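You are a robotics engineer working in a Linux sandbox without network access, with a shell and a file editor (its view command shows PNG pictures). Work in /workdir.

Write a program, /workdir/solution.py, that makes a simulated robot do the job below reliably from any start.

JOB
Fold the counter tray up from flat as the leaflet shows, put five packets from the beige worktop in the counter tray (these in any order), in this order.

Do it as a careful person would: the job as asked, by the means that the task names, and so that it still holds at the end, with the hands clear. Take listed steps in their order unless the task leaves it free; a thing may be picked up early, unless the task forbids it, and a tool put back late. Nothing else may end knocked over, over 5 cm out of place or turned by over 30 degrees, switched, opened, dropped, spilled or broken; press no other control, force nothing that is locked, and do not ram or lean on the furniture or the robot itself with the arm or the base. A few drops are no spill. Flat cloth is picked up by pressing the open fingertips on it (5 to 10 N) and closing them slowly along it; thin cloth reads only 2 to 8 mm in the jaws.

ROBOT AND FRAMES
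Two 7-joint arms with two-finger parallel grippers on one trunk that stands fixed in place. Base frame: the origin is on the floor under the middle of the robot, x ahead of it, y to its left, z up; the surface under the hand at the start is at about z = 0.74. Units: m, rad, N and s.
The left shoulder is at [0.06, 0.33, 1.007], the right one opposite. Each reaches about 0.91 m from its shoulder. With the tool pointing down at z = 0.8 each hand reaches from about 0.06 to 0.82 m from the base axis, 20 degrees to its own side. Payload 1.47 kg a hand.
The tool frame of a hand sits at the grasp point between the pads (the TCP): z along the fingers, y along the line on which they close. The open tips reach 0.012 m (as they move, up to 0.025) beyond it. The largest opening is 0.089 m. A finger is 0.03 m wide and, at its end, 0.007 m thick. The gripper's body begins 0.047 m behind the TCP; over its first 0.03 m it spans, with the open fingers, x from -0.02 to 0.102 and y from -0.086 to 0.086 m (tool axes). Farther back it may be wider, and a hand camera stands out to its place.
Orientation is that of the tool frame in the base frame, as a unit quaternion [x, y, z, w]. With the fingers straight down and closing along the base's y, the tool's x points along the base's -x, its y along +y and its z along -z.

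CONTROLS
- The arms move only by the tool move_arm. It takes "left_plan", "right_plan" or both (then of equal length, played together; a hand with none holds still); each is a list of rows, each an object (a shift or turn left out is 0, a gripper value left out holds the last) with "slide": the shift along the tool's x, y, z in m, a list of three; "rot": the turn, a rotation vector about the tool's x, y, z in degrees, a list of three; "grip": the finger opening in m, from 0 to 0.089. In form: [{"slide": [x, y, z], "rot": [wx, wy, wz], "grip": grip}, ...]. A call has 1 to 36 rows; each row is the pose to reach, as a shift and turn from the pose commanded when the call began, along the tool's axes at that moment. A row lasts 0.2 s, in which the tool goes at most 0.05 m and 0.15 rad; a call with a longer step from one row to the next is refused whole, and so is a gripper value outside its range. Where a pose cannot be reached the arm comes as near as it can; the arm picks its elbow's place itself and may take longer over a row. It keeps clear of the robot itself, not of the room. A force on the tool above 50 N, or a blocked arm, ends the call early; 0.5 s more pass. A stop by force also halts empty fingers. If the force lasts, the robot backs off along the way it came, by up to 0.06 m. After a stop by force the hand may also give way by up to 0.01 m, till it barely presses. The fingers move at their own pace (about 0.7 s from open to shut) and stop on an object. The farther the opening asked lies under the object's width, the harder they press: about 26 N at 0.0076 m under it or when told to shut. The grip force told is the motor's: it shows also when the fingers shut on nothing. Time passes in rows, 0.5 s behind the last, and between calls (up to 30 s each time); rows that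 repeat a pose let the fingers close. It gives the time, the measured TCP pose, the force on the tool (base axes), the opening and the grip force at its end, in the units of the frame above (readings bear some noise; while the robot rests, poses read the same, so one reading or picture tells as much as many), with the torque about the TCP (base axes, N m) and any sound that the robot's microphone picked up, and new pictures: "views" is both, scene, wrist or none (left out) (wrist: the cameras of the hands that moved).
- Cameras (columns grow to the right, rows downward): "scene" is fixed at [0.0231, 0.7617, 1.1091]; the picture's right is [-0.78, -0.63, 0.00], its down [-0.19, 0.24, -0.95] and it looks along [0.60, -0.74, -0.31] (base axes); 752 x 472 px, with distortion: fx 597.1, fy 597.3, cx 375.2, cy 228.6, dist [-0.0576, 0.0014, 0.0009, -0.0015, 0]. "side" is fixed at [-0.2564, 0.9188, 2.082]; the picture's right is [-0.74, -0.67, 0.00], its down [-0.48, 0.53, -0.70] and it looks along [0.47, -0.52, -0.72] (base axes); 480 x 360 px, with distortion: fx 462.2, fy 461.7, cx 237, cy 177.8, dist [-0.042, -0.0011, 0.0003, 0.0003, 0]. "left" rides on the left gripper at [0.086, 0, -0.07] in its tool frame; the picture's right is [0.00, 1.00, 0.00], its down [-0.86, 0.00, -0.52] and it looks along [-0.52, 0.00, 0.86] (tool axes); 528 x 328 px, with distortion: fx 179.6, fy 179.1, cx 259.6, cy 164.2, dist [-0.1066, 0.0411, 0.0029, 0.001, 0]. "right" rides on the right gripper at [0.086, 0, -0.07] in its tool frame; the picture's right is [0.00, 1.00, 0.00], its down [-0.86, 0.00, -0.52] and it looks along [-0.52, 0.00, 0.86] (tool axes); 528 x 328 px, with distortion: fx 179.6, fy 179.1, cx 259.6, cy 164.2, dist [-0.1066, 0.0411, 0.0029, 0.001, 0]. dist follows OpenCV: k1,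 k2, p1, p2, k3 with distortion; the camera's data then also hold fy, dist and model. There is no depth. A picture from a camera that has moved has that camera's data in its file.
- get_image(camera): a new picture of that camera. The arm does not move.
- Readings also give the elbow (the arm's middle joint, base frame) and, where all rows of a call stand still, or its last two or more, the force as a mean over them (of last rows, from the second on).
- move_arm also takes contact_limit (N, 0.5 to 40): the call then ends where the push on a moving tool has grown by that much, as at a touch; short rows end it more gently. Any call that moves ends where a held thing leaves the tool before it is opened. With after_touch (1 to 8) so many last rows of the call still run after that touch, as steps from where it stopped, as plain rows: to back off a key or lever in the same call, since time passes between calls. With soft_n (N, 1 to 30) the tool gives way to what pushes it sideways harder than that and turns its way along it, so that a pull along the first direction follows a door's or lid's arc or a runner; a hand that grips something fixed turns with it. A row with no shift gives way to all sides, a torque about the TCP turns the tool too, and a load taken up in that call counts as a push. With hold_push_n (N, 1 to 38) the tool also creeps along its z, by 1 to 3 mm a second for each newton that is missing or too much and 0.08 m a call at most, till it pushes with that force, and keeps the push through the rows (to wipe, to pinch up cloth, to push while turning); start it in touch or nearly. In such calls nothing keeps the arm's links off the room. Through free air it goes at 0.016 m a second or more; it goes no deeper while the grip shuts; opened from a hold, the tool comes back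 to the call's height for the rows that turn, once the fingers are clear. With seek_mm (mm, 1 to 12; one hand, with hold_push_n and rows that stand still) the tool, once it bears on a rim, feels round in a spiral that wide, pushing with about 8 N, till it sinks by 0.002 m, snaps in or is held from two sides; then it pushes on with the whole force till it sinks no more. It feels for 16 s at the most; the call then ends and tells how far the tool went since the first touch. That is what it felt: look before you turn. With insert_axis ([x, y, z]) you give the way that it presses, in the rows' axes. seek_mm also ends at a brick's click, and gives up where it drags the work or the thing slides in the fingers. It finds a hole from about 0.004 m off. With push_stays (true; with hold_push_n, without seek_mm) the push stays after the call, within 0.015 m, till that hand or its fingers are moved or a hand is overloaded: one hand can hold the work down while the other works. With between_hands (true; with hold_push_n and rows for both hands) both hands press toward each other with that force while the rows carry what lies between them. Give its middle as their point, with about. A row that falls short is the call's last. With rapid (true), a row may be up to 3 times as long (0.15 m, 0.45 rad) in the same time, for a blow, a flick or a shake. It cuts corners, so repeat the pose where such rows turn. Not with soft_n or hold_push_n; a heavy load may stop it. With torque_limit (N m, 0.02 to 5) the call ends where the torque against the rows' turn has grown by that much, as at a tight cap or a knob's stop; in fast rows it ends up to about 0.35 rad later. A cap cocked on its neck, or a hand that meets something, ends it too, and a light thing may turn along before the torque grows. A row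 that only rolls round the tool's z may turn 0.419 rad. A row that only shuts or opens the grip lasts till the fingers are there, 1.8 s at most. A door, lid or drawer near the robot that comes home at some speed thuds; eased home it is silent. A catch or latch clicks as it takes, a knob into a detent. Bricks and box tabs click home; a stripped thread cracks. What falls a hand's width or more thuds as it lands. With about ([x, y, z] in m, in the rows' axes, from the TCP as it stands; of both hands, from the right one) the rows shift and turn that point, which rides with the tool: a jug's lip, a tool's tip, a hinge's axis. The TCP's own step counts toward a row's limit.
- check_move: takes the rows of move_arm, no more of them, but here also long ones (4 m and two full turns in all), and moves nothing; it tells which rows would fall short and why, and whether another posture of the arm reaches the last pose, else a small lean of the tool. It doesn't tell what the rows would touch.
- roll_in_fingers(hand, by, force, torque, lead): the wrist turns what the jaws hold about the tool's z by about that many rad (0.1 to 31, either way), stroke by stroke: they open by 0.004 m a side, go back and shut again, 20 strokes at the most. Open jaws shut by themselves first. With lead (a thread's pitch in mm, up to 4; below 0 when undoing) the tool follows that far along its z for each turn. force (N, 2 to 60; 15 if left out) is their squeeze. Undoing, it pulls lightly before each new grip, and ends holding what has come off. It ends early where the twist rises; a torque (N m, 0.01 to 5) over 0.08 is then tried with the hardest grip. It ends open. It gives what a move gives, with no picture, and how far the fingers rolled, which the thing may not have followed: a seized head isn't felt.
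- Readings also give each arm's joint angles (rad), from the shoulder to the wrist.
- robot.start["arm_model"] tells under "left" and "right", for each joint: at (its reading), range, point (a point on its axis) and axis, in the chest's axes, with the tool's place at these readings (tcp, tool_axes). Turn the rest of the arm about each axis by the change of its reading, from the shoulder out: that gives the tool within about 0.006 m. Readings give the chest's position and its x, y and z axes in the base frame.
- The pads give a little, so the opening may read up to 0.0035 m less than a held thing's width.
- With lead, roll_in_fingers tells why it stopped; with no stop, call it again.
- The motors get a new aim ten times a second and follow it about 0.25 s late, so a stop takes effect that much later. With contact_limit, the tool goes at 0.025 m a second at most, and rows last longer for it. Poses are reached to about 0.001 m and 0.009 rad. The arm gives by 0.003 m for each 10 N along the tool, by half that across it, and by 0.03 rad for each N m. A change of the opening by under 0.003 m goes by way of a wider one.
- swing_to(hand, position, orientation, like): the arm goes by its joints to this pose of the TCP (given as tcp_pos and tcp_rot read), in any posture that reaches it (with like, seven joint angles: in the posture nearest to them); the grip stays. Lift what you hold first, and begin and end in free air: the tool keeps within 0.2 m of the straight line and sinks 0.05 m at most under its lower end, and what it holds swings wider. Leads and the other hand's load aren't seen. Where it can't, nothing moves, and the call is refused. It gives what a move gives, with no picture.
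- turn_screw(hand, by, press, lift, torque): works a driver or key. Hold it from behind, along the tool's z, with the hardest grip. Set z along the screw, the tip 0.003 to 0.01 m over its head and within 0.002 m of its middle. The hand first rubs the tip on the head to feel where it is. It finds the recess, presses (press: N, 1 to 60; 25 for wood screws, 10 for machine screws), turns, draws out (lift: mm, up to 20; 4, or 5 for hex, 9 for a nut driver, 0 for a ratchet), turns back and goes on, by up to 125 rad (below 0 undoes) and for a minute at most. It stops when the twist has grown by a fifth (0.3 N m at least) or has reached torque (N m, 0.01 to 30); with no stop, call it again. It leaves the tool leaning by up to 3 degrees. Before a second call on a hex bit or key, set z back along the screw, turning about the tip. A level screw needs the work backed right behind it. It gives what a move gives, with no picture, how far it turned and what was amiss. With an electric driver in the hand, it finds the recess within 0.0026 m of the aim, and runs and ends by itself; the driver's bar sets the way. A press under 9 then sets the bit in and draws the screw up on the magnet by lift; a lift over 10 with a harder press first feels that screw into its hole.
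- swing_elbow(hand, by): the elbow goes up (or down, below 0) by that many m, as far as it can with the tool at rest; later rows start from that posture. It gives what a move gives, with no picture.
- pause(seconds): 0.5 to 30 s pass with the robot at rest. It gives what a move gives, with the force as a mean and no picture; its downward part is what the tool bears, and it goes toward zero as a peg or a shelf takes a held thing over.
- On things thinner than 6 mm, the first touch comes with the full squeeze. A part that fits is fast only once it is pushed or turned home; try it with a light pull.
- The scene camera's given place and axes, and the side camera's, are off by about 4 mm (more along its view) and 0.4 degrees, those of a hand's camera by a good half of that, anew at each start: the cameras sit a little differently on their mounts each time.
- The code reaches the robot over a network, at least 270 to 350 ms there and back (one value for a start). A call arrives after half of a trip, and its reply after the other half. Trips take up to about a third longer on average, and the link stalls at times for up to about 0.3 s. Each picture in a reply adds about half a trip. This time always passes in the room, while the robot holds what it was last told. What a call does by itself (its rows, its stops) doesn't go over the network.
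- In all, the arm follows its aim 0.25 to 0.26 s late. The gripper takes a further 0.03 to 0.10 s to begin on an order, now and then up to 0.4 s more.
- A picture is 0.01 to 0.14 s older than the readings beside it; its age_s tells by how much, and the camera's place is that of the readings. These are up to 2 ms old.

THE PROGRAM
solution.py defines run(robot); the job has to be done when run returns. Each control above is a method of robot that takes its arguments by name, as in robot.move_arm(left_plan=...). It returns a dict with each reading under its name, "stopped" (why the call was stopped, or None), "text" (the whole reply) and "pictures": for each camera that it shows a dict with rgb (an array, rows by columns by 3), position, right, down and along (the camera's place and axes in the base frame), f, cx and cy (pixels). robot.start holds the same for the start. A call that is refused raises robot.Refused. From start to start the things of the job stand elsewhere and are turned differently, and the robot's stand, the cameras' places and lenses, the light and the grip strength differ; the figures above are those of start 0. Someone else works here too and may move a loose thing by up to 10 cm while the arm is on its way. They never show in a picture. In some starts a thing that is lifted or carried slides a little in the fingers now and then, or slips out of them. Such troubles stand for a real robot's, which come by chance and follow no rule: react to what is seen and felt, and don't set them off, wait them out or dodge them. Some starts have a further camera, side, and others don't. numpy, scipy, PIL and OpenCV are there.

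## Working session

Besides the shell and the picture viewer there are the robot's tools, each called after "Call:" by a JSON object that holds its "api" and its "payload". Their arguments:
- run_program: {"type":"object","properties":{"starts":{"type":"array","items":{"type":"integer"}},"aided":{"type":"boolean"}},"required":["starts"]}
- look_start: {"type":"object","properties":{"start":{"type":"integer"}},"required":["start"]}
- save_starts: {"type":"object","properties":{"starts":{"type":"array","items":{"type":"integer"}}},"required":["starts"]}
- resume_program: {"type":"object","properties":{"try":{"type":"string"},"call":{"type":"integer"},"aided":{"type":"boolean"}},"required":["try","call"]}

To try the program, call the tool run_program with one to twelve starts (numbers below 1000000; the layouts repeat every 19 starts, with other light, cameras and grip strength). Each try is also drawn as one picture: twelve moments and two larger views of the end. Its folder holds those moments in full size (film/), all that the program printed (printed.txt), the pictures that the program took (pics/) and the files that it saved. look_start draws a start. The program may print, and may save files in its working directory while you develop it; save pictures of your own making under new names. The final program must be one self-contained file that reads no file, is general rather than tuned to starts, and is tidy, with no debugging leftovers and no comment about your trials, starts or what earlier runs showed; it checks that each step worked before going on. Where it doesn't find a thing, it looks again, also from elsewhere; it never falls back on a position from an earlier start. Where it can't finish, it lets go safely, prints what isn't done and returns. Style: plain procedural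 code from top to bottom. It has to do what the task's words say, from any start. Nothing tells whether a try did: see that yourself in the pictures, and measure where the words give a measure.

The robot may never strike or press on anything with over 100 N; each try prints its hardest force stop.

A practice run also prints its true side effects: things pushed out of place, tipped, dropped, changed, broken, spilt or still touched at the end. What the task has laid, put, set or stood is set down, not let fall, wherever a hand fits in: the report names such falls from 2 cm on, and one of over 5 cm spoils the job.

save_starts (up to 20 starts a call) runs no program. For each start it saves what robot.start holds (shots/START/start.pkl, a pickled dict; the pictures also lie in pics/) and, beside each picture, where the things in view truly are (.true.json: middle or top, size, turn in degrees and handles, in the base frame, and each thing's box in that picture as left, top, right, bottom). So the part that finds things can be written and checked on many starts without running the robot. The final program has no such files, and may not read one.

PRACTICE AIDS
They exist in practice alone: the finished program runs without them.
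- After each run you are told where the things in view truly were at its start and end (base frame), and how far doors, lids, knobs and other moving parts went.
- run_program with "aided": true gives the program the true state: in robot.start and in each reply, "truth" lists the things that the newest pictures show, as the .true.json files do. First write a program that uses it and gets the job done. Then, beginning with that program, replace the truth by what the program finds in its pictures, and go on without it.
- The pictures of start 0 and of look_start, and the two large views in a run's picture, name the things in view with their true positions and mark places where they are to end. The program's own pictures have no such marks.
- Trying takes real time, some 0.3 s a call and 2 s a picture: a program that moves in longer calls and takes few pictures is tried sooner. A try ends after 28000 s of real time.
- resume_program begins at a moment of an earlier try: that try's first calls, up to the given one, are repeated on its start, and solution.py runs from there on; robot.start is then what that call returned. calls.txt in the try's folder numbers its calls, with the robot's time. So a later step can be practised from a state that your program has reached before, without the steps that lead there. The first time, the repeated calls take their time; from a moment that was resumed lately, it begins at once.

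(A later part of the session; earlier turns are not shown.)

Call:
{"api": "run_program", "payload": {"starts": [104,105,108,110,111,112,113,114,115,116,117,118], "aided": true}}

```text
start 104: the program ran to its end; ended at 793 s after 394 calls; force stops 0; side effects: none; picture: runs/131_start104/film.png
truly, at the start (base frame, m): counter tray middle [0.517, 0.157, 0.741], turned 77.0 degrees; packet middle [0.472, -0.281, 0.76], turned -61.0 degrees; counter tray inside top [0.513, 0.158, 0.743], turned 77.0 degrees; packet middle [0.525, 0.501, 0.76], turned -109.0 degrees; packet middle [0.646, -0.246, 0.76], turned -52.0 degrees; packet middle [0.398, 0.465, 0.76], turned -90.0 degrees; packet middle [0.679, 0.47, 0.76], turned -63.0 degrees; counter tray left back ear middle [0.377, -0.001, 0.741], turned to 0.0 degrees (shut 90.0, open 0.0); counter tray left inner wall middle [0.464, -0.077, 0.741], turned to 0.0 degrees (shut 90.0, open 0.0); counter tray left wall top middle [0.471, -0.048, 0.741], turned to 0.0 degrees (shut 90.0, open 0.0); counter tray left outer wall middle [0.477, -0.019, 0.741], turned to 0.0 degrees (shut 90.0, open 0.0); counter tray left front ear middle [0.576, -0.045, 0.741], turned to 0.0 degrees (shut 90.0, open 0.0); counter tray back wall middle [0.416, 0.179, 0.741], turned to 0.0 degrees (shut 90.0, open 0.0); counter tray front wall middle [0.617, 0.134, 0.741], turned to 0.0 degrees (shut 90.0, open 0.0)
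truly, at the end (base frame, m): counter tray middle [0.477, 0.136, 0.741], turned 76.0 degrees; packet middle [0.505, 0.126, 0.763], turned 166.0 degrees; counter tray inside top [0.473, 0.137, 0.743], turned 76.0 degrees; packet middle [0.462, 0.191, 0.763], turned 167.0 degrees; packet middle [0.528, 0.224, 0.763], turned 166.0 degrees; packet middle [0.441, 0.094, 0.763], turned -9.0 degrees; packet middle [0.479, 0.033, 0.763], turned -14.0 degrees; counter tray right wall top middle [0.512, 0.282, 0.794], turned to 94.5 degrees (shut 90.0, open 0.0); counter tray left wall top middle [0.441, -0.01, 0.794], turned to 91.8 degrees (shut 90.0, open 0.0); counter tray right outer wall middle [0.513, 0.285, 0.768], turned to 89.5 degrees (shut 90.0, open 0.0); counter tray left outer wall middle [0.44, -0.013, 0.768], turned to 89.5 degrees (shut 90.0, open 0.0); counter tray right inner wall middle [0.511, 0.279, 0.768], turned to 84.7 degrees (shut 90.0, open 0.0); counter tray left inner wall middle [0.442, -0.006, 0.768], turned to 87.4 degrees (shut 90.0, open 0.0); counter tray right back ear middle [0.47, 0.293, 0.769], turned to 89.6 degrees (shut 90.0, open 0.0); counter tray right front ear middle [0.554, 0.272, 0.768], turned to 89.6 degrees (shut 90.0, open 0.0); counter tray left back ear middle [0.398, 0.001, 0.769], turned to 89.6 degrees (shut 90.0, open 0.0)
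truly, parts that move: counter tray left back ear turns from 90 (shut) to 0 (open) degrees: 0 at the start, -27.8 to 149.2 on the way, 89.6 at the end; counter tray left inner wall turns from 90 (shut) to 0 (open) degrees: 0 at the start, 0 to 109.6 on the way, 87.4 at the end; counter tray left wall top turns from 90 (shut) to 0 (open) degrees: 0 at the start, 0 to 98.7 on the way, 91.8 at the end; counter tray left outer wall turns from 90 (shut) to 0 (open) degrees: 0 at the start, 0 to 90.5 on the way, 89.5 at the end; counter tray left front ear turns from 90 (shut) to 0 (open) degrees: 0 at the start, -54.5 to 154.8 on the way, 89.6 at the end; counter tray back wall turns from 90 (shut) to 0 (open) degrees: 0 at the start, -0.1 to 147.8 on the way, 86.2 at the end; counter tray front wall turns from 90 (shut) to 0 (open) degrees: 0 at the start, -0.1 to 153.5 on the way, 87.7 at the end; counter tray right back ear turns from 90 (shut) to 0 (open) degrees: 0 at the start, -27.8 to 152.8 on the way, 89.6 at the end
The tray is folded and locked, and five packets lie in it.

start 105: the program ran to its end; ended at 702 s after 327 calls; force stops 0; side effects: none; picture: runs/131_start105/film.png
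truly, at the start (base frame, m): counter tray middle [0.509, -0.016, 0.741], turned 104.0 degrees; packet middle [0.417, 0.362, 0.76], turned -96.0 degrees; counter tray inside top [0.505, -0.016, 0.743], turned 104.0 degrees; packet middle [0.512, 0.327, 0.76], turned -85.0 degrees; packet middle [0.624, -0.371, 0.76], turned -84.0 degrees; packet middle [0.706, 0.231, 0.76], turned -80.0 degrees; packet middle [0.433, -0.336, 0.76], turned -100.0 degrees; counter tray left wall top middle [0.558, -0.22, 0.741], turned to 0.0 degrees (shut 90.0, open 0.0); counter tray left inner wall middle [0.565, -0.248, 0.741], turned to 0.0 degrees (shut 90.0, open 0.0); counter tray left outer wall middle [0.551, -0.191, 0.741], turned to 0.0 degrees (shut 90.0, open 0.0); counter tray left front ear middle [0.651, -0.171, 0.741], turned to 0.0 degrees (shut 90.0, open 0.0); counter tray left back ear middle [0.453, -0.219, 0.741], turned to 0.0 degrees (shut 90.0, open 0.0); counter tray right inner wall middle [0.453, 0.217, 0.741], turned to 0.0 degrees (shut 90.0, open 0.0); counter tray right wall top middle [0.46, 0.188, 0.741], turned to 0.0 degrees (shut 90.0, open 0.0); leaflet middle [0.841, -0.073, 0.873], turned -78.0 degrees; counter tray right outer wall middle [0.467, 0.159, 0.741], turned to 0.0 degrees (shut 90.0, open 0.0)
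truly, at the end (base frame, m): counter tray middle [0.487, -0.018, 0.741], turned 106.0 degrees; packet middle [0.515, -0.011, 0.763], turned -164.0 degrees; counter tray inside top [0.483, -0.019, 0.743], turned 106.0 degrees; packet middle [0.473, -0.071, 0.763], turned 16.0 degrees; packet middle [0.449, 0.022, 0.763], turned -164.0 degrees; packet middle [0.538, -0.104, 0.763], turned 16.0 degrees; packet middle [0.487, 0.082, 0.763], turned -165.0 degrees; counter tray right wall top middle [0.446, 0.127, 0.794], turned to 93.9 degrees (shut 90.0, open 0.0); counter tray left wall top middle [0.527, -0.163, 0.794], turned to 94.8 degrees (shut 90.0, open 0.0); counter tray right outer wall middle [0.445, 0.13, 0.768], turned to 89.5 degrees (shut 90.0, open 0.0); counter tray left outer wall middle [0.528, -0.166, 0.768], turned to 89.5 degrees (shut 90.0, open 0.0); counter tray right inner wall middle [0.447, 0.123, 0.768], turned to 85.4 degrees (shut 90.0, open 0.0); counter tray left inner wall middle [0.526, -0.159, 0.768], turned to 84.4 degrees (shut 90.0, open 0.0); counter tray right back ear middle [0.404, 0.115, 0.769], turned to 89.6 degrees (shut 90.0, open 0.0); counter tray left back ear middle [0.485, -0.174, 0.769], turned to 89.6 degrees (shut 90.0, open 0.0); counter tray right front ear middle [0.487, 0.138, 0.767], turned to 89.6 degrees (shut 90.0, open 0.0)
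truly, parts that move: counter tray left wall top turns from 90 (shut) to 0 (open) degrees: 0 at the start, 0 to 98.3 on the way, 94.8 at the end; counter tray left inner wall turns from 90 (shut) to 0 (open) degrees: 0 at the start, 0 to 110.1 on the way, 84.4 at the end; counter tray left outer wall turns from 90 (shut) to 0 (open) degrees: 0 at the start, 0 to 90.5 on the way, 89.5 at the end; counter tray left front ear turns from 90 (shut) to 0 (open) degrees: 0 at the start, -27.8 to 155.4 on the way, 89.6 at the end; counter tray left back ear turns from 90 (shut) to 0 (open) degrees: 0 at the start, -18.6 to 149.3 on the way, 89.6 at the end; counter tray right inner wall turns from 90 (shut) to 0 (open) degrees: 0 at the start, 0 to 107.6 on the way, 85.4 at the end; counter tray right wall top turns from 90 (shut) to 0 (open) degrees: 0 at the start, 0 to 97.8 on the way, 93.9 at the end; counter tray right outer wall turns from 90 (shut) to 0 (open) degrees: 0 at the start, -0.1 to 92.3 on the way, 89.5 at the end
The tray is folded and locked, and five packets lie in it.

start 108: the program ran to its end; ended at 950 s after 458 calls; force stops 0; side effects: none; picture: runs/131_start108/film.png
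truly, at the start (base frame, m): counter tray middle [0.585, 0.008, 0.741], turned -91.0 degrees; packet middle [0.463, 0.286, 0.76], turned -81.0 degrees; counter tray inside top [0.589, 0.008, 0.743], turned -91.0 degrees; packet middle [0.653, -0.437, 0.76], turned -61.0 degrees; packet middle [0.457, -0.302, 0.76], turned -79.0 degrees; packet middle [0.541, 0.342, 0.76], turned -91.0 degrees; packet middle [0.735, 0.294, 0.76], turned -80.0 degrees; counter tray right front ear middle [0.48, -0.174, 0.741], turned to 0.0 degrees (shut 90.0, open 0.0); counter tray right outer wall middle [0.581, -0.172, 0.741], turned to 0.0 degrees (shut 90.0, open 0.0); counter tray front wall middle [0.482, 0.01, 0.741], turned to 0.0 degrees (shut 90.0, open 0.0); counter tray right wall top middle [0.581, -0.202, 0.741], turned to 0.0 degrees (shut 90.0, open 0.0); counter tray right inner wall middle [0.58, -0.231, 0.741], turned to 0.0 degrees (shut 90.0, open 0.0); counter tray left front ear middle [0.487, 0.194, 0.741], turned to 0.0 degrees (shut 90.0, open 0.0); counter tray left outer wall middle [0.589, 0.188, 0.741], turned to 0.0 degrees (shut 90.0, open 0.0); counter tray left wall top middle [0.589, 0.218, 0.741], turned to 0.0 degrees (shut 90.0, open 0.0); counter tray left inner wall middle [0.59, 0.247, 0.741], turned to 0.0 degrees (shut 90.0, open 0.0)
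truly, at the end (base frame, m): counter tray middle [0.523, -0.025, 0.741], turned -100.0 degrees; packet middle [0.488, -0.065, 0.763], turned -8.0 degrees; counter tray inside top [0.527, -0.025, 0.743], turned -100.0 degrees; packet middle [0.568, 0.065, 0.763], turned 169.0 degrees; packet middle [0.549, -0.031, 0.763], turned 169.0 degrees; packet middle [0.504, 0.028, 0.763], turned 170.0 degrees; packet middle [0.53, -0.124, 0.762], turned -10.0 degrees; counter tray right wall top middle [0.496, -0.172, 0.794], turned to 93.5 degrees (shut 90.0, open 0.0); counter tray left wall top middle [0.55, 0.123, 0.794], turned to 94.7 degrees (shut 90.0, open 0.0); counter tray right outer wall middle [0.495, -0.176, 0.768], turned to 89.5 degrees (shut 90.0, open 0.0); counter tray left outer wall middle [0.551, 0.126, 0.768], turned to 89.5 degrees (shut 90.0, open 0.0); counter tray right inner wall middle [0.496, -0.169, 0.768], turned to 85.7 degrees (shut 90.0, open 0.0); counter tray left inner wall middle [0.55, 0.119, 0.768], turned to 84.5 degrees (shut 90.0, open 0.0); counter tray right front ear middle [0.453, -0.164, 0.769], turned to 89.6 degrees (shut 90.0, open 0.0); counter tray right back ear middle [0.539, -0.18, 0.769], turned to 89.6 degrees (shut 90.0, open 0.0); counter tray left back ear middle [0.593, 0.115, 0.769], turned to 89.6 degrees (shut 90.0, open 0.0)
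truly, parts that move: counter tray right front ear turns from 90 (shut) to 0 (open) degrees: 0 at the start, -21.7 to 150.4 on the way, 89.6 at the end; counter tray right outer wall turns from 90 (shut) to 0 (open) degrees: 0 at the start, 0 to 90.5 on the way, 89.5 at the end; counter tray front wall turns from 90 (shut) to 0 (open) degrees: 0 at the start, 0 to 145.5 on the way, 86.4 at the end; counter tray right wall top turns from 90 (shut) to 0 (open) degrees: 0 at the start, 0 to 98.7 on the way, 93.5 at the end; counter tray right inner wall turns from 90 (shut) to 0 (open) degrees: 0 at the start, 0 to 109 on the way, 85.7 at the end; counter tray left front ear turns from 90 (shut) to 0 (open) degrees: 0 at the start, -21.7 to 148.3 on the way, 89.6 at the end; counter tray left outer wall turns from 90 (shut) to 0 (open) degrees: 0 at the start, -0.1 to 92.1 on the way, 89.5 at the end; counter tray left wall top turns from 90 (shut) to 0 (open) degrees: 0 at the start, 0 to 98.4 on the way, 94.7 at the end
The tray is folded and locked, and five packets lie in it.

start 110: the program ran to its end; ended at 868 s after 411 calls; force stops 0; side effects: none; picture: runs/131_start110/film.png
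truly, at the start (base frame, m): counter tray middle [0.566, -0.051, 0.741], turned -108.0 degrees; packet middle [0.517, 0.245, 0.76], turned -67.0 degrees; counter tray inside top [0.569, -0.052, 0.743], turned -108.0 degrees; packet middle [0.675, -0.35, 0.76], turned -97.0 degrees; packet middle [0.739, 0.286, 0.76], turned -84.0 degrees; packet middle [0.607, 0.275, 0.76], turned -97.0 degrees; packet middle [0.576, -0.496, 0.76], turned -110.0 degrees; counter tray left front ear middle [0.525, 0.156, 0.741], turned to 0.0 degrees (shut 90.0, open 0.0); counter tray front wall middle [0.467, -0.019, 0.741], turned to 0.0 degrees (shut 90.0, open 0.0); counter tray left outer wall middle [0.621, 0.121, 0.741], turned to 0.0 degrees (shut 90.0, open 0.0); counter tray left wall top middle [0.63, 0.149, 0.741], turned to 0.0 degrees (shut 90.0, open 0.0); counter tray right front ear middle [0.412, -0.195, 0.741], turned to 0.0 degrees (shut 90.0, open 0.0); counter tray left inner wall middle [0.639, 0.177, 0.741], turned to 0.0 degrees (shut 90.0, open 0.0); counter tray right outer wall middle [0.51, -0.222, 0.741], turned to 0.0 degrees (shut 90.0, open 0.0); counter tray right wall top middle [0.501, -0.25, 0.741], turned to 0.0 degrees (shut 90.0, open 0.0); counter tray right inner wall middle [0.492, -0.278, 0.741], turned to 0.0 degrees (shut 90.0, open 0.0)
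truly, at the end (base frame, m): counter tray middle [0.551, -0.025, 0.741], turned -96.0 degrees; packet middle [0.529, 0.023, 0.763], turned 174.0 degrees; counter tray inside top [0.555, -0.026, 0.743], turned -96.0 degrees; packet middle [0.59, 0.067, 0.763], turned 174.0 degrees; packet middle [0.578, -0.028, 0.763], turned 174.0 degrees; packet middle [0.52, -0.071, 0.763], turned -6.0 degrees; packet middle [0.573, -0.123, 0.763], turned -5.0 degrees; counter tray left wall top middle [0.567, 0.124, 0.794], turned to 93.4 degrees (shut 90.0, open 0.0); counter tray right wall top middle [0.536, -0.175, 0.794], turned to 94.3 degrees (shut 90.0, open 0.0); counter tray left outer wall middle [0.567, 0.128, 0.768], turned to 89.5 degrees (shut 90.0, open 0.0); counter tray right outer wall middle [0.535, -0.178, 0.768], turned to 89.5 degrees (shut 90.0, open 0.0); counter tray left inner wall middle [0.566, 0.12, 0.768], turned to 85.8 degrees (shut 90.0, open 0.0); counter tray left front ear middle [0.523, 0.129, 0.769], turned to 89.6 degrees (shut 90.0, open 0.0); counter tray left back ear middle [0.61, 0.12, 0.768], turned to 89.6 degrees (shut 90.0, open 0.0); counter tray right inner wall middle [0.536, -0.171, 0.768], turned to 84.9 degrees (shut 90.0, open 0.0); counter tray right front ear middle [0.492, -0.17, 0.769], turned to 89.6 degrees (shut 90.0, open 0.0)
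truly, parts that move: counter tray left front ear turns from 90 (shut) to 0 (open) degrees: 0 at the start, -21.9 to 148.5 on the way, 89.6 at the end; counter tray front wall turns from 90 (shut) to 0 (open) degrees: 0 at the start, 0 to 145.6 on the way, 86 at the end; counter tray left outer wall turns from 90 (shut) to 0 (open) degrees: 0 at the start, -0.1 to 92.7 on the way, 89.5 at the end; counter tray left wall top turns from 90 (shut) to 0 (open) degrees: 0 at the start, 0 to 97.9 on the way, 93.4 at the end; counter tray right front ear turns from 90 (shut) to 0 (open) degrees: 0 at the start, -21.9 to 154.5 on the way, 89.6 at the end; counter tray left inner wall turns from 90 (shut) to 0 (open) degrees: 0 at the start, 0 to 110.5 on the way, 85.8 at the end; counter tray right outer wall turns from 90 (shut) to 0 (open) degrees: 0 at the start, 0 to 90.6 on the way, 89.5 at the end; counter tray right wall top turns from 90 (shut) to 0 (open) degrees: 0 at the start, 0 to 99 on the way, 94.3 at the end
The tray is folded and locked, and five packets lie in it.

start 111: the program ran to its end; ended at 793 s after 376 calls; force stops 0; side effects: none; picture: runs/131_start111/film.png
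truly, at the start (base frame, m): counter tray middle [0.571, -0.002, 0.741], turned -111.0 degrees; packet middle [0.373, 0.333, 0.76], turned -87.0 degrees; counter tray inside top [0.575, -0.004, 0.743], turned -111.0 degrees; packet middle [0.476, -0.366, 0.76], turned -110.0 degrees; packet middle [0.449, 0.326, 0.76], turned -101.0 degrees; packet middle [0.549, 0.314, 0.76], turned -85.0 degrees; packet middle [0.631, -0.332, 0.76], turned -69.0 degrees; counter tray right front ear middle [0.41, -0.139, 0.741], turned to 0.0 degrees (shut 90.0, open 0.0); counter tray right outer wall middle [0.507, -0.171, 0.741], turned to 0.0 degrees (shut 90.0, open 0.0); counter tray right wall top middle [0.496, -0.199, 0.741], turned to 0.0 degrees (shut 90.0, open 0.0); counter tray right inner wall middle [0.486, -0.226, 0.741], turned to 0.0 degrees (shut 90.0, open 0.0); counter tray front wall middle [0.474, 0.034, 0.741], turned to 0.0 degrees (shut 90.0, open 0.0); counter tray right back ear middle [0.601, -0.211, 0.741], turned to 0.0 degrees (shut 90.0, open 0.0); counter tray left front ear middle [0.541, 0.206, 0.741], turned to 0.0 degrees (shut 90.0, open 0.0); counter tray back wall middle [0.667, -0.039, 0.741], turned to 0.0 degrees (shut 90.0, open 0.0); counter tray left outer wall middle [0.635, 0.166, 0.741], turned to 0.0 degrees (shut 90.0, open 0.0)
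truly, at the end (base frame, m): counter tray middle [0.507, 0.017, 0.741], turned -110.0 degrees; packet middle [0.495, 0.07, 0.763], turned 161.0 degrees; counter tray inside top [0.511, 0.016, 0.743], turned -110.0 degrees; packet middle [0.569, 0.098, 0.763], turned 160.0 degrees; packet middle [0.535, 0.006, 0.763], turned 160.0 degrees; packet middle [0.467, -0.018, 0.763], turned -20.0 degrees; packet middle [0.502, -0.084, 0.763], turned -20.0 degrees; counter tray left wall top middle [0.558, 0.159, 0.794], turned to 94.1 degrees (shut 90.0, open 0.0); counter tray right wall top middle [0.457, -0.124, 0.794], turned to 93.8 degrees (shut 90.0, open 0.0); counter tray left outer wall middle [0.559, 0.162, 0.768], turned to 89.5 degrees (shut 90.0, open 0.0); counter tray right outer wall middle [0.456, -0.128, 0.768], turned to 89.5 degrees (shut 90.0, open 0.0); counter tray left inner wall middle [0.557, 0.155, 0.768], turned to 85.1 degrees (shut 90.0, open 0.0); counter tray right inner wall middle [0.458, -0.121, 0.768], turned to 85.4 degrees (shut 90.0, open 0.0); counter tray left back ear middle [0.598, 0.144, 0.768], turned to 89.6 degrees (shut 90.0, open 0.0); counter tray left front ear middle [0.518, 0.173, 0.768], turned to 89.6 degrees (shut 90.0, open 0.0); counter tray right back ear middle [0.497, -0.139, 0.768], turned to 89.6 degrees (shut 90.0, open 0.0)
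truly, parts that move: counter tray right front ear turns from 90 (shut) to 0 (open) degrees: 0 at the start, -26.8 to 151.2 on the way, 89.6 at the end; counter tray right outer wall turns from 90 (shut) to 0 (open) degrees: 0 at the start, 0 to 90.5 on the way, 89.5 at the end; counter tray right wall top turns from 90 (shut) to 0 (open) degrees: 0 at the start, 0 to 99.4 on the way, 93.8 at the end; counter tray right inner wall turns from 90 (shut) to 0 (open) degrees: 0 at the start, 0 to 109.6 on the way, 85.4 at the end; counter tray front wall turns from 90 (shut) to 0 (open) degrees: 0 at the start, 0 to 147.2 on the way, 88.7 at the end; counter tray right back ear turns from 90 (shut) to 0 (open) degrees: 0 at the start, -24 to 158.2 on the way, 89.6 at the end; counter tray left front ear turns from 90 (shut) to 0 (open) degrees: 0 at the start, -26.8 to 148 on the way, 89.6 at the end; counter tray back wall turns from 90 (shut) to 0 (open) degrees: 0 at the start, 0 to 146.3 on the way, 88.3 at the end
The tray is folded and locked, and five packets lie in it.

start 112: the program ran to its end; ended at 1101 s after 580 calls; force stops 0; side effects: none; picture: runs/131_start112/film.png
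truly, at the start (base frame, m): counter tray middle [0.522, -0.101, 0.741], turned -83.0 degrees; packet middle [0.662, 0.278, 0.76], turned -122.0 degrees; counter tray inside top [0.526, -0.101, 0.743], turned -83.0 degrees; packet middle [0.495, -0.452, 0.76], turned -83.0 degrees; packet middle [0.689, -0.425, 0.76], turned -98.0 degrees; packet middle [0.424, 0.224, 0.76], turned -64.0 degrees; packet middle [0.507, 0.244, 0.76], turned -77.0 degrees; counter tray left inner wall middle [0.494, 0.136, 0.741], turned to 0.0 degrees (shut 90.0, open 0.0); counter tray left wall top middle [0.498, 0.107, 0.741], turned to 0.0 degrees (shut 90.0, open 0.0); counter tray left back ear middle [0.602, 0.094, 0.741], turned to 0.0 degrees (shut 90.0, open 0.0); counter tray left outer wall middle [0.501, 0.078, 0.741], turned to 0.0 degrees (shut 90.0, open 0.0); counter tray left front ear middle [0.4, 0.07, 0.741], turned to 0.0 degrees (shut 90.0, open 0.0); counter tray front wall middle [0.42, -0.113, 0.741], turned to 0.0 degrees (shut 90.0, open 0.0); counter tray right front ear middle [0.443, -0.296, 0.741], turned to 0.0 degrees (shut 90.0, open 0.0); counter tray right outer wall middle [0.544, -0.28, 0.741], turned to 0.0 degrees (shut 90.0, open 0.0); counter tray right wall top middle [0.547, -0.31, 0.741], turned to 0.0 degrees (shut 90.0, open 0.0)
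truly, at the end (base frame, m): counter tray middle [0.497, -0.093, 0.741], turned -79.0 degrees; packet middle [0.462, -0.043, 0.763], turned -79.0 degrees; counter tray inside top [0.501, -0.092, 0.743], turned -79.0 degrees; packet middle [0.512, 0.016, 0.763], turned -126.0 degrees; packet middle [0.481, -0.144, 0.763], turned 11.0 degrees; packet middle [0.544, -0.181, 0.763], turned 12.0 degrees; packet middle [0.522, -0.077, 0.763], turned -167.0 degrees; counter tray left wall top middle [0.468, 0.055, 0.794], turned to 93.4 degrees (shut 90.0, open 0.0); counter tray right wall top middle [0.526, -0.24, 0.794], turned to 94.4 degrees (shut 90.0, open 0.0); counter tray left outer wall middle [0.468, 0.058, 0.768], turned to 89.5 degrees (shut 90.0, open 0.0); counter tray right outer wall middle [0.527, -0.243, 0.768], turned to 89.5 degrees (shut 90.0, open 0.0); counter tray left inner wall middle [0.469, 0.051, 0.768], turned to 85.8 degrees (shut 90.0, open 0.0); counter tray right inner wall middle [0.526, -0.236, 0.768], turned to 84.8 degrees (shut 90.0, open 0.0); counter tray left front ear middle [0.425, 0.046, 0.769], turned to 89.6 degrees (shut 90.0, open 0.0); counter tray right front ear middle [0.483, -0.248, 0.769], turned to 89.6 degrees (shut 90.0, open 0.0); counter tray left back ear middle [0.51, 0.063, 0.767], turned to 89.6 degrees (shut 90.0, open 0.0)
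truly, parts that move: counter tray left inner wall turns from 90 (shut) to 0 (open) degrees: 0 at the start, 0 to 110.3 on the way, 85.8 at the end; counter tray left wall top turns from 90 (shut) to 0 (open) degrees: 0 at the start, -0.8 to 97.8 on the way, 93.4 at the end; counter tray left back ear turns from 90 (shut) to 0 (open) degrees: 0 at the start, -26.5 to 157.4 on the way, 89.6 at the end; counter tray left outer wall turns from 90 (shut) to 0 (open) degrees: 0 at the start, -0.1 to 92.2 on the way, 89.5 at the end; counter tray left front ear turns from 90 (shut) to 0 (open) degrees: 0 at the start, -20.3 to 148.8 on the way, 89.6 at the end; counter tray front wall turns from 90 (shut) to 0 (open) degrees: 0 at the start, 0 to 145 on the way, 86.2 at the end; counter tray right front ear turns from 90 (shut) to 0 (open) degrees: 0 at the start, -20.3 to 154.3 on the way, 89.6 at the end; counter tray right outer wall turns from 90 (shut) to 0 (open) degrees: 0 at the start, 0 to 90.6 on the way, 89.5 at the end
The tray is folded and locked, and five packets lie in it.

start 113: the program ran to its end; ended at 954 s after 453 calls; force stops 0; side effects: none; picture: runs/131_start113/film.png
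truly, at the start (base frame, m): counter tray middle [0.645, 0.074, 0.741], turned -81.0 degrees; packet middle [0.513, -0.34, 0.76], turned -123.0 degrees; counter tray inside top [0.649, 0.074, 0.743], turned -81.0 degrees; packet middle [0.79, -0.3, 0.76], turned -54.0 degrees; packet middle [0.625, 0.406, 0.76], turned -96.0 degrees; packet middle [0.821, 0.397, 0.76], turned -79.0 degrees; packet middle [0.477, 0.433, 0.76], turned -96.0 degrees; counter tray right front ear middle [0.572, -0.124, 0.741], turned to 0.0 degrees (shut 90.0, open 0.0); counter tray front wall middle [0.543, 0.058, 0.741], turned to 0.0 degrees (shut 90.0, open 0.0); counter tray right outer wall middle [0.672, -0.104, 0.741], turned to 0.0 degrees (shut 90.0, open 0.0); counter tray right wall top middle [0.677, -0.134, 0.741], turned to 0.0 degrees (shut 90.0, open 0.0); counter tray right inner wall middle [0.681, -0.163, 0.741], turned to 0.0 degrees (shut 90.0, open 0.0); counter tray right back ear middle [0.773, -0.093, 0.741], turned to 0.0 degrees (shut 90.0, open 0.0); counter tray left front ear middle [0.516, 0.24, 0.741], turned to 0.0 degrees (shut 90.0, open 0.0); counter tray back wall middle [0.747, 0.09, 0.741], turned to 0.0 degrees (shut 90.0, open 0.0)
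truly, at the end (base frame, m): counter tray middle [0.547, 0.107, 0.742], turned -89.0 degrees; packet middle [0.519, 0.155, 0.763], turned -179.0 degrees; counter tray inside top [0.551, 0.107, 0.743], turned -89.0 degrees; packet middle [0.572, 0.108, 0.763], turned -179.0 degrees; packet middle [0.517, 0.059, 0.763], turned 1.0 degrees; packet middle [0.575, 0.206, 0.763], turned -179.0 degrees; packet middle [0.577, 0.01, 0.763], turned 2.0 degrees; counter tray right wall top middle [0.55, -0.043, 0.794], turned to 94.9 degrees (shut 90.0, open 0.0); counter tray left wall top middle [0.544, 0.257, 0.794], turned to 94.8 degrees (shut 90.0, open 0.0); counter tray right outer wall middle [0.551, -0.047, 0.768], turned to 89.5 degrees (shut 90.0, open 0.0); counter tray left outer wall middle [0.543, 0.26, 0.768], turned to 89.5 degrees (shut 90.0, open 0.0); counter tray right inner wall middle [0.55, -0.04, 0.768], turned to 84.3 degrees (shut 90.0, open 0.0); counter tray left inner wall middle [0.544, 0.253, 0.768], turned to 84.4 degrees (shut 90.0, open 0.0); counter tray right front ear middle [0.507, -0.044, 0.769], turned to 89.6 degrees (shut 90.0, open 0.0); counter tray left back ear middle [0.587, 0.258, 0.769], turned to 89.6 degrees (shut 90.0, open 0.0); counter tray right back ear middle [0.594, -0.042, 0.769], turned to 89.6 degrees (shut 90.0, open 0.0)
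truly, parts that move: counter tray right front ear turns from 90 (shut) to 0 (open) degrees: 0 at the start, -27.8 to 154.4 on the way, 89.6 at the end; counter tray front wall turns from 90 (shut) to 0 (open) degrees: 0 at the start, 0 to 148 on the way, 86.2 at the end; counter tray right outer wall turns from 90 (shut) to 0 (open) degrees: 0 at the start, 0 to 90.5 on the way, 89.5 at the end; counter tray right wall top turns from 90 (shut) to 0 (open) degrees: 0 at the start, 0 to 97.9 on the way, 94.9 at the end; counter tray right inner wall turns from 90 (shut) to 0 (open) degrees: 0 at the start, 0 to 108.7 on the way, 84.3 at the end; counter tray right back ear turns from 90 (shut) to 0 (open) degrees: 0 at the start, -27.8 to 153.2 on the way, 89.6 at the end; counter tray left front ear turns from 90 (shut) to 0 (open) degrees: 0 at the start, -27.8 to 147.5 on the way, 89.6 at the end; counter tray back wall turns from 90 (shut) to 0 (open) degrees: 0 at the start, 0 to 147.9 on the way, 86.1 at the end
The tray is folded and locked, and five packets lie in it.

start 114: the program ran to its end; ended at 816 s after 389 calls; force stops 0; side effects: none; picture: runs/131_start114/film.png
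truly, at the start (base frame, m): counter tray middle [0.541, 0.069, 0.741], turned -105.0 degrees; packet middle [0.403, 0.381, 0.76], turned -115.0 degrees; counter tray inside top [0.545, 0.068, 0.743], turned -105.0 degrees; packet middle [0.627, 0.394, 0.76], turned -93.0 degrees; packet middle [0.685, -0.355, 0.76], turned -86.0 degrees; packet middle [0.532, -0.255, 0.76], turned -89.0 degrees; packet middle [0.523, 0.405, 0.76], turned -85.0 degrees; counter tray right front ear middle [0.395, -0.082, 0.741], turned to 0.0 degrees (shut 90.0, open 0.0); counter tray left front ear middle [0.491, 0.274, 0.741], turned to 0.0 degrees (shut 90.0, open 0.0); counter tray right wall top middle [0.486, -0.133, 0.741], turned to 0.0 degrees (shut 90.0, open 0.0); counter tray right inner wall middle [0.478, -0.162, 0.741], turned to 0.0 degrees (shut 90.0, open 0.0); counter tray right outer wall middle [0.494, -0.104, 0.741], turned to 0.0 degrees (shut 90.0, open 0.0); counter tray left outer wall middle [0.588, 0.243, 0.741], turned to 0.0 degrees (shut 90.0, open 0.0); counter tray left wall top middle [0.596, 0.272, 0.741], turned to 0.0 degrees (shut 90.0, open 0.0); counter tray front wall middle [0.441, 0.096, 0.741], turned to 0.0 degrees (shut 90.0, open 0.0); counter tray left inner wall middle [0.604, 0.3, 0.741], turned to 0.0 degrees (shut 90.0, open 0.0)
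truly, at the end (base frame, m): counter tray middle [0.479, 0.058, 0.741], turned -110.0 degrees; packet middle [0.437, 0.022, 0.763], turned -20.0 degrees; counter tray inside top [0.483, 0.057, 0.743], turned -110.0 degrees; packet middle [0.538, 0.139, 0.763], turned 160.0 degrees; packet middle [0.505, 0.048, 0.763], turned 160.0 degrees; packet middle [0.467, 0.112, 0.763], turned 160.0 degrees; packet middle [0.47, -0.041, 0.763], turned -20.0 degrees; counter tray right wall top middle [0.428, -0.083, 0.794], turned to 93.9 degrees (shut 90.0, open 0.0); counter tray left wall top middle [0.53, 0.199, 0.794], turned to 94.5 degrees (shut 90.0, open 0.0); counter tray right outer wall middle [0.427, -0.086, 0.768], turned to 89.5 degrees (shut 90.0, open 0.0); counter tray left outer wall middle [0.531, 0.202, 0.768], turned to 89.5 degrees (shut 90.0, open 0.0); counter tray right inner wall middle [0.429, -0.08, 0.768], turned to 85.3 degrees (shut 90.0, open 0.0); counter tray right front ear middle [0.387, -0.068, 0.769], turned to 89.6 degrees (shut 90.0, open 0.0); counter tray right back ear middle [0.468, -0.098, 0.768], turned to 89.6 degrees (shut 90.0, open 0.0); counter tray left inner wall middle [0.529, 0.196, 0.768], turned to 84.7 degrees (shut 90.0, open 0.0); counter tray left back ear middle [0.57, 0.185, 0.768], turned to 89.6 degrees (shut 90.0, open 0.0)
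truly, parts that move: counter tray right front ear turns from 90 (shut) to 0 (open) degrees: 0 at the start, -17.1 to 151.1 on the way, 89.6 at the end; counter tray left front ear turns from 90 (shut) to 0 (open) degrees: 0 at the start, -17.1 to 149.3 on the way, 89.6 at the end; counter tray right wall top turns from 90 (shut) to 0 (open) degrees: 0 at the start, 0 to 99 on the way, 93.9 at the end; counter tray right inner wall turns from 90 (shut) to 0 (open) degrees: 0 at the start, 0 to 109.5 on the way, 85.3 at the end; counter tray right outer wall turns from 90 (shut) to 0 (open) degrees: 0 at the start, 0 to 90.5 on the way, 89.5 at the end; counter tray left outer wall turns from 90 (shut) to 0 (open) degrees: 0 at the start, -0.1 to 92.6 on the way, 89.5 at the end; counter tray left wall top turns from 90 (shut) to 0 (open) degrees: 0 at the start, 0 to 98.8 on the way, 94.5 at the end; counter tray front wall turns from 90 (shut) to 0 (open) degrees: 0 at the start, 0 to 143.7 on the way, 86.1 at the end
The tray is folded and locked, and five packets lie in it.

start 115: the program ran to its end; ended at 904 s after 433 calls; force stops 0; side effects: none; picture: runs/131_start115/film.png
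truly, at the start (base frame, m): counter tray middle [0.637, 0.084, 0.741], turned -128.0 degrees; packet middle [0.708, 0.395, 0.76], turned -71.0 degrees; counter tray inside top [0.641, 0.081, 0.743], turned -128.0 degrees; packet middle [0.62, -0.347, 0.76], turned -93.0 degrees; packet middle [0.595, 0.408, 0.76], turned -118.0 degrees; packet middle [0.502, -0.229, 0.76], turned -59.0 degrees; packet middle [0.51, 0.39, 0.76], turned -82.0 degrees; counter tray right inner wall middle [0.489, -0.104, 0.741], turned to 0.0 degrees (shut 90.0, open 0.0); counter tray right wall top middle [0.508, -0.081, 0.741], turned to 0.0 degrees (shut 90.0, open 0.0); counter tray right outer wall middle [0.526, -0.058, 0.741], turned to 0.0 degrees (shut 90.0, open 0.0); counter tray right front ear middle [0.443, 0.002, 0.741], turned to 0.0 degrees (shut 90.0, open 0.0); counter tray right back ear middle [0.603, -0.124, 0.741], turned to 0.0 degrees (shut 90.0, open 0.0); counter tray front wall middle [0.556, 0.147, 0.741], turned to 0.0 degrees (shut 90.0, open 0.0); counter tray back wall middle [0.718, 0.02, 0.741], turned to 0.0 degrees (shut 90.0, open 0.0); counter tray left front ear middle [0.672, 0.291, 0.741], turned to 0.0 degrees (shut 90.0, open 0.0)
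truly, at the end (base frame, m): counter tray middle [0.545, -0.098, 0.741], turned -91.0 degrees; packet middle [0.565, -0.196, 0.763], turned -1.0 degrees; counter tray inside top [0.549, -0.098, 0.743], turned -91.0 degrees; packet middle [0.509, -0.144, 0.763], turned -1.0 degrees; packet middle [0.574, -0.099, 0.763], turned 179.0 degrees; packet middle [0.512, -0.049, 0.763], turned 179.0 degrees; packet middle [0.574, -0.002, 0.763], turned 179.0 degrees; counter tray right wall top middle [0.542, -0.248, 0.794], turned to 94.2 degrees (shut 90.0, open 0.0); counter tray left wall top middle [0.547, 0.052, 0.794], turned to 93.6 degrees (shut 90.0, open 0.0); counter tray right outer wall middle [0.542, -0.251, 0.768], turned to 89.5 degrees (shut 90.0, open 0.0); counter tray left outer wall middle [0.547, 0.056, 0.768], turned to 89.5 degrees (shut 90.0, open 0.0); counter tray right inner wall middle [0.542, -0.244, 0.768], turned to 85.0 degrees (shut 90.0, open 0.0); counter tray left inner wall middle [0.547, 0.049, 0.768], turned to 85.7 degrees (shut 90.0, open 0.0); counter tray right front ear middle [0.499, -0.247, 0.768], turned to 89.6 degrees (shut 90.0, open 0.0); counter tray left front ear middle [0.504, 0.053, 0.768], turned to 89.6 degrees (shut 90.0, open 0.0); counter tray left back ear middle [0.59, 0.052, 0.767], turned to 89.6 degrees (shut 90.0, open 0.0)
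truly, parts that move: counter tray right inner wall turns from 90 (shut) to 0 (open) degrees: 0 at the start, 0 to 108.7 on the way, 85 at the end; counter tray right wall top turns from 90 (shut) to 0 (open) degrees: 0 at the start, 0 to 99.1 on the way, 94.2 at the end; counter tray right outer wall turns from 90 (shut) to 0 (open) degrees: 0 at the start, 0 to 90.6 on the way, 89.5 at the end; counter tray right front ear turns from 90 (shut) to 0 (open) degrees: 0 at the start, -22.5 to 155.3 on the way, 89.6 at the end; counter tray right back ear turns from 90 (shut) to 0 (open) degrees: 0 at the start, -27.8 to 154.3 on the way, 89.6 at the end; counter tray front wall turns from 90 (shut) to 0 (open) degrees: 0 at the start, 0 to 145.8 on the way, 88.7 at the end; counter tray back wall turns from 90 (shut) to 0 (open) degrees: 0 at the start, 0 to 147.9 on the way, 88.9 at the end; counter tray left front ear turns from 90 (shut) to 0 (open) degrees: 0 at the start, -22.5 to 152.7 on the way, 89.6 at the end
The tray is folded and locked, and five packets lie in it.

start 116: the program ran to its end; ended at 802 s after 390 calls; force stops 0; side effects: none; picture: runs/131_start116/film.png
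truly, at the start (base frame, m): counter tray middle [0.56, -0.009, 0.741], turned 95.0 degrees; packet middle [0.716, 0.296, 0.76], turned -57.0 degrees; counter tray inside top [0.556, -0.009, 0.743], turned 95.0 degrees; packet middle [0.473, -0.378, 0.76], turned -61.0 degrees; packet middle [0.702, -0.295, 0.76], turned -93.0 degrees; packet middle [0.57, 0.354, 0.76], turned -82.0 degrees; packet middle [0.458, 0.342, 0.76], turned -96.0 degrees; counter tray left back ear middle [0.474, -0.201, 0.741], turned to 0.0 degrees (shut 90.0, open 0.0); counter tray back wall middle [0.458, -0.017, 0.741], turned to 0.0 degrees (shut 90.0, open 0.0); counter tray left outer wall middle [0.575, -0.188, 0.741], turned to 0.0 degrees (shut 90.0, open 0.0); counter tray right back ear middle [0.444, 0.167, 0.741], turned to 0.0 degrees (shut 90.0, open 0.0); counter tray left wall top middle [0.577, -0.218, 0.741], turned to 0.0 degrees (shut 90.0, open 0.0); counter tray left inner wall middle [0.58, -0.247, 0.741], turned to 0.0 degrees (shut 90.0, open 0.0); counter tray right inner wall middle [0.541, 0.23, 0.741], turned to 0.0 degrees (shut 90.0, open 0.0); counter tray right wall top middle [0.543, 0.201, 0.741], turned to 0.0 degrees (shut 90.0, open 0.0); counter tray right outer wall middle [0.546, 0.171, 0.741], turned to 0.0 degrees (shut 90.0, open 0.0)
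truly, at the end (base frame, m): counter tray middle [0.521, 0.025, 0.741], turned 104.0 degrees; packet middle [0.526, 0.125, 0.763], turned -165.0 degrees; counter tray inside top [0.517, 0.024, 0.743], turned 104.0 degrees; packet middle [0.547, 0.032, 0.763], turned -166.0 degrees; packet middle [0.504, -0.03, 0.763], turned 14.0 degrees; packet middle [0.481, 0.065, 0.763], turned -165.0 degrees; packet middle [0.573, -0.058, 0.763], turned 15.0 degrees; counter tray left wall top middle [0.558, -0.12, 0.794], turned to 94.8 degrees (shut 90.0, open 0.0); counter tray right wall top middle [0.483, 0.171, 0.794], turned to 94.7 degrees (shut 90.0, open 0.0); counter tray left outer wall middle [0.559, -0.124, 0.768], turned to 89.5 degrees (shut 90.0, open 0.0); counter tray right outer wall middle [0.482, 0.174, 0.768], turned to 89.5 degrees (shut 90.0, open 0.0); counter tray left inner wall middle [0.557, -0.117, 0.768], turned to 84.4 degrees (shut 90.0, open 0.0); counter tray left back ear middle [0.515, -0.131, 0.769], turned to 89.6 degrees (shut 90.0, open 0.0); counter tray left front ear middle [0.6, -0.109, 0.769], turned to 89.6 degrees (shut 90.0, open 0.0); counter tray right inner wall middle [0.484, 0.167, 0.768], turned to 84.5 degrees (shut 90.0, open 0.0); counter tray right front ear middle [0.525, 0.181, 0.769], turned to 89.6 degrees (shut 90.0, open 0.0)
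truly, parts that move: counter tray left back ear turns from 90 (shut) to 0 (open) degrees: 0 at the start, -23.1 to 150.1 on the way, 89.6 at the end; counter tray back wall turns from 90 (shut) to 0 (open) degrees: 0 at the start, 0 to 146 on the way, 86.3 at the end; counter tray left outer wall turns from 90 (shut) to 0 (open) degrees: 0 at the start, 0 to 90.5 on the way, 89.5 at the end; counter tray right back ear turns from 90 (shut) to 0 (open) degrees: 0 at the start, -23.1 to 147.3 on the way, 89.6 at the end; counter tray left wall top turns from 90 (shut) to 0 (open) degrees: 0 at the start, 0 to 97.9 on the way, 94.8 at the end; counter tray left inner wall turns from 90 (shut) to 0 (open) degrees: 0 at the start, 0 to 108.5 on the way, 84.4 at the end; counter tray right inner wall turns from 90 (shut) to 0 (open) degrees: 0 at the start, 0 to 108.9 on the way, 84.5 at the end; counter tray right wall top turns from 90 (shut) to 0 (open) degrees: 0 at the start, 0 to 98.7 on the way, 94.7 at the end
The tray is folded and locked, and five packets lie in it.

start 117: the program ran to its end; ended at 883 s after 434 calls; force stops 0; side effects: none; picture: runs/131_start117/film.png
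truly, at the start (base frame, m): counter tray middle [0.597, 0.04, 0.741], turned -113.0 degrees; packet middle [0.455, 0.416, 0.76], turned -97.0 degrees; counter tray inside top [0.6, 0.039, 0.743], turned -113.0 degrees; packet middle [0.553, 0.355, 0.76], turned -106.0 degrees; packet middle [0.565, -0.295, 0.76], turned -85.0 degrees; packet middle [0.472, -0.268, 0.76], turned -111.0 degrees; packet middle [0.695, 0.38, 0.76], turned -88.0 degrees; counter tray left front ear middle [0.574, 0.249, 0.741], turned to 0.0 degrees (shut 90.0, open 0.0); counter tray right front ear middle [0.432, -0.091, 0.741], turned to 0.0 degrees (shut 90.0, open 0.0); counter tray right wall top middle [0.516, -0.154, 0.741], turned to 0.0 degrees (shut 90.0, open 0.0); counter tray right inner wall middle [0.505, -0.181, 0.741], turned to 0.0 degrees (shut 90.0, open 0.0); counter tray right outer wall middle [0.527, -0.126, 0.741], turned to 0.0 degrees (shut 90.0, open 0.0); counter tray front wall middle [0.502, 0.08, 0.741], turned to 0.0 degrees (shut 90.0, open 0.0); counter tray left outer wall middle [0.666, 0.206, 0.741], turned to 0.0 degrees (shut 90.0, open 0.0); counter tray left wall top middle [0.678, 0.234, 0.741], turned to 0.0 degrees (shut 90.0, open 0.0); counter tray left inner wall middle [0.689, 0.261, 0.741], turned to 0.0 degrees (shut 90.0, open 0.0)
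truly, at the end (base frame, m): counter tray middle [0.534, 0.028, 0.741], turned -108.0 degrees; packet middle [0.531, -0.074, 0.763], turned -18.0 degrees; counter tray inside top [0.538, 0.027, 0.743], turned -108.0 degrees; packet middle [0.493, -0.007, 0.763], turned -18.0 degrees; packet middle [0.561, 0.017, 0.763], turned 162.0 degrees; packet middle [0.524, 0.081, 0.763], turned 162.0 degrees; packet middle [0.591, 0.11, 0.763], turned 162.0 degrees; counter tray right wall top middle [0.488, -0.115, 0.794], turned to 94.0 degrees (shut 90.0, open 0.0); counter tray left wall top middle [0.58, 0.171, 0.794], turned to 93.8 degrees (shut 90.0, open 0.0); counter tray right outer wall middle [0.487, -0.118, 0.768], turned to 89.5 degrees (shut 90.0, open 0.0); counter tray left outer wall middle [0.581, 0.175, 0.768], turned to 89.5 degrees (shut 90.0, open 0.0); counter tray right inner wall middle [0.49, -0.111, 0.768], turned to 85.2 degrees (shut 90.0, open 0.0); counter tray right front ear middle [0.448, -0.102, 0.768], turned to 89.6 degrees (shut 90.0, open 0.0); counter tray right back ear middle [0.529, -0.128, 0.767], turned to 89.6 degrees (shut 90.0, open 0.0); counter tray left inner wall middle [0.579, 0.168, 0.768], turned to 85.4 degrees (shut 90.0, open 0.0); counter tray left back ear middle [0.62, 0.158, 0.767], turned to 89.6 degrees (shut 90.0, open 0.0)
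truly, parts that move: counter tray left front ear turns from 90 (shut) to 0 (open) degrees: 0 at the start, -12.3 to 150.7 on the way, 89.6 at the end; counter tray right front ear turns from 90 (shut) to 0 (open) degrees: 0 at the start, -12.3 to 153.2 on the way, 89.6 at the end; counter tray right wall top turns from 90 (shut) to 0 (open) degrees: 0 at the start, 0 to 98.9 on the way, 94 at the end; counter tray right inner wall turns from 90 (shut) to 0 (open) degrees: 0 at the start, 0 to 108.1 on the way, 85.2 at the end; counter tray right outer wall turns from 90 (shut) to 0 (open) degrees: 0 at the start, -0.1 to 90.6 on the way, 89.5 at the end; counter tray front wall turns from 90 (shut) to 0 (open) degrees: 0 at the start, -0.1 to 142 on the way, 88.1 at the end; counter tray left outer wall turns from 90 (shut) to 0 (open) degrees: 0 at the start, -0.1 to 92.6 on the way, 89.5 at the end; counter tray left wall top turns from 90 (shut) to 0 (open) degrees: 0 at the start, 0 to 97.9 on the way, 93.8 at the end
The tray is folded and locked, and five packets lie in it.

start 118: the program ran to its end; ended at 965 s after 491 calls; force stops 0; side effects: none; picture: runs/131_start118/film.png
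truly, at the start (base frame, m): counter tray middle [0.581, -0.022, 0.741], turned 68.0 degrees; packet middle [0.441, 0.365, 0.76], turned -97.0 degrees; counter tray inside top [0.577, -0.02, 0.743], turned 68.0 degrees; packet middle [0.719, -0.268, 0.76], turned -93.0 degrees; packet middle [0.7, 0.298, 0.76], turned -86.0 degrees; packet middle [0.51, -0.358, 0.76], turned -98.0 degrees; packet middle [0.509, 0.263, 0.76], turned -64.0 degrees; counter tray left back ear middle [0.417, -0.154, 0.741], turned to 0.0 degrees (shut 90.0, open 0.0); counter tray left outer wall middle [0.513, -0.189, 0.741], turned to 0.0 degrees (shut 90.0, open 0.0); counter tray left wall top middle [0.502, -0.216, 0.741], turned to 0.0 degrees (shut 90.0, open 0.0); counter tray left inner wall middle [0.491, -0.244, 0.741], turned to 0.0 degrees (shut 90.0, open 0.0); counter tray back wall middle [0.485, 0.017, 0.741], turned to 0.0 degrees (shut 90.0, open 0.0); counter tray right back ear middle [0.555, 0.187, 0.741], turned to 0.0 degrees (shut 90.0, open 0.0); counter tray left front ear middle [0.606, -0.231, 0.741], turned to 0.0 degrees (shut 90.0, open 0.0); counter tray front wall middle [0.676, -0.06, 0.741], turned to 0.0 degrees (shut 90.0, open 0.0); counter tray right outer wall middle [0.648, 0.145, 0.741], turned to 0.0 degrees (shut 90.0, open 0.0)
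truly, at the end (base frame, m): counter tray middle [0.52, -0.03, 0.741], turned 76.0 degrees; packet middle [0.545, -0.037, 0.763], turned 166.0 degrees; counter tray inside top [0.516, -0.029, 0.743], turned 76.0 degrees; packet middle [0.482, -0.073, 0.763], turned -14.0 degrees; packet middle [0.527, -0.132, 0.763], turned -14.0 degrees; packet middle [0.504, 0.023, 0.763], turned 166.0 degrees; packet middle [0.572, 0.057, 0.763], turned 166.0 degrees; counter tray right wall top middle [0.556, 0.116, 0.794], turned to 90.7 degrees (shut 90.0, open 0.0); counter tray left wall top middle [0.484, -0.176, 0.794], turned to 94.0 degrees (shut 90.0, open 0.0); counter tray right outer wall middle [0.556, 0.119, 0.768], turned to 89.5 degrees (shut 90.0, open 0.0); counter tray left outer wall middle [0.483, -0.179, 0.768], turned to 89.5 degrees (shut 90.0, open 0.0); counter tray right inner wall middle [0.555, 0.112, 0.768], turned to 88.5 degrees (shut 90.0, open 0.0); counter tray left inner wall middle [0.484, -0.172, 0.768], turned to 85.2 degrees (shut 90.0, open 0.0); counter tray right back ear middle [0.513, 0.126, 0.769], turned to 89.6 degrees (shut 90.0, open 0.0); counter tray left back ear middle [0.441, -0.165, 0.769], turned to 89.6 degrees (shut 90.0, open 0.0); counter tray right front ear middle [0.597, 0.106, 0.767], turned to 89.6 degrees (shut 90.0, open 0.0)
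truly, parts that move: counter tray left back ear turns from 90 (shut) to 0 (open) degrees: 0 at the start, -24.6 to 150.5 on the way, 89.6 at the end; counter tray left outer wall turns from 90 (shut) to 0 (open) degrees: 0 at the start, 0 to 90.6 on the way, 89.5 at the end; counter tray left wall top turns from 90 (shut) to 0 (open) degrees: 0 at the start, 0 to 99 on the way, 94 at the end; counter tray left inner wall turns from 90 (shut) to 0 (open) degrees: 0 at the start, 0 to 108.8 on the way, 85.2 at the end; counter tray back wall turns from 90 (shut) to 0 (open) degrees: 0 at the start, 0 to 146.6 on the way, 86.3 at the end; counter tray right back ear turns from 90 (shut) to 0 (open) degrees: 0 at the start, -24.6 to 151.2 on the way, 89.6 at the end; counter tray left front ear turns from 90 (shut) to 0 (open) degrees: 0 at the start, -25.7 to 157.5 on the way, 89.6 at the end; counter tray front wall turns from 90 (shut) to 0 (open) degrees: 0 at the start, 0 to 146.9 on the way, 89.4 at the end
The tray is folded and locked, and five packets lie in it.
```

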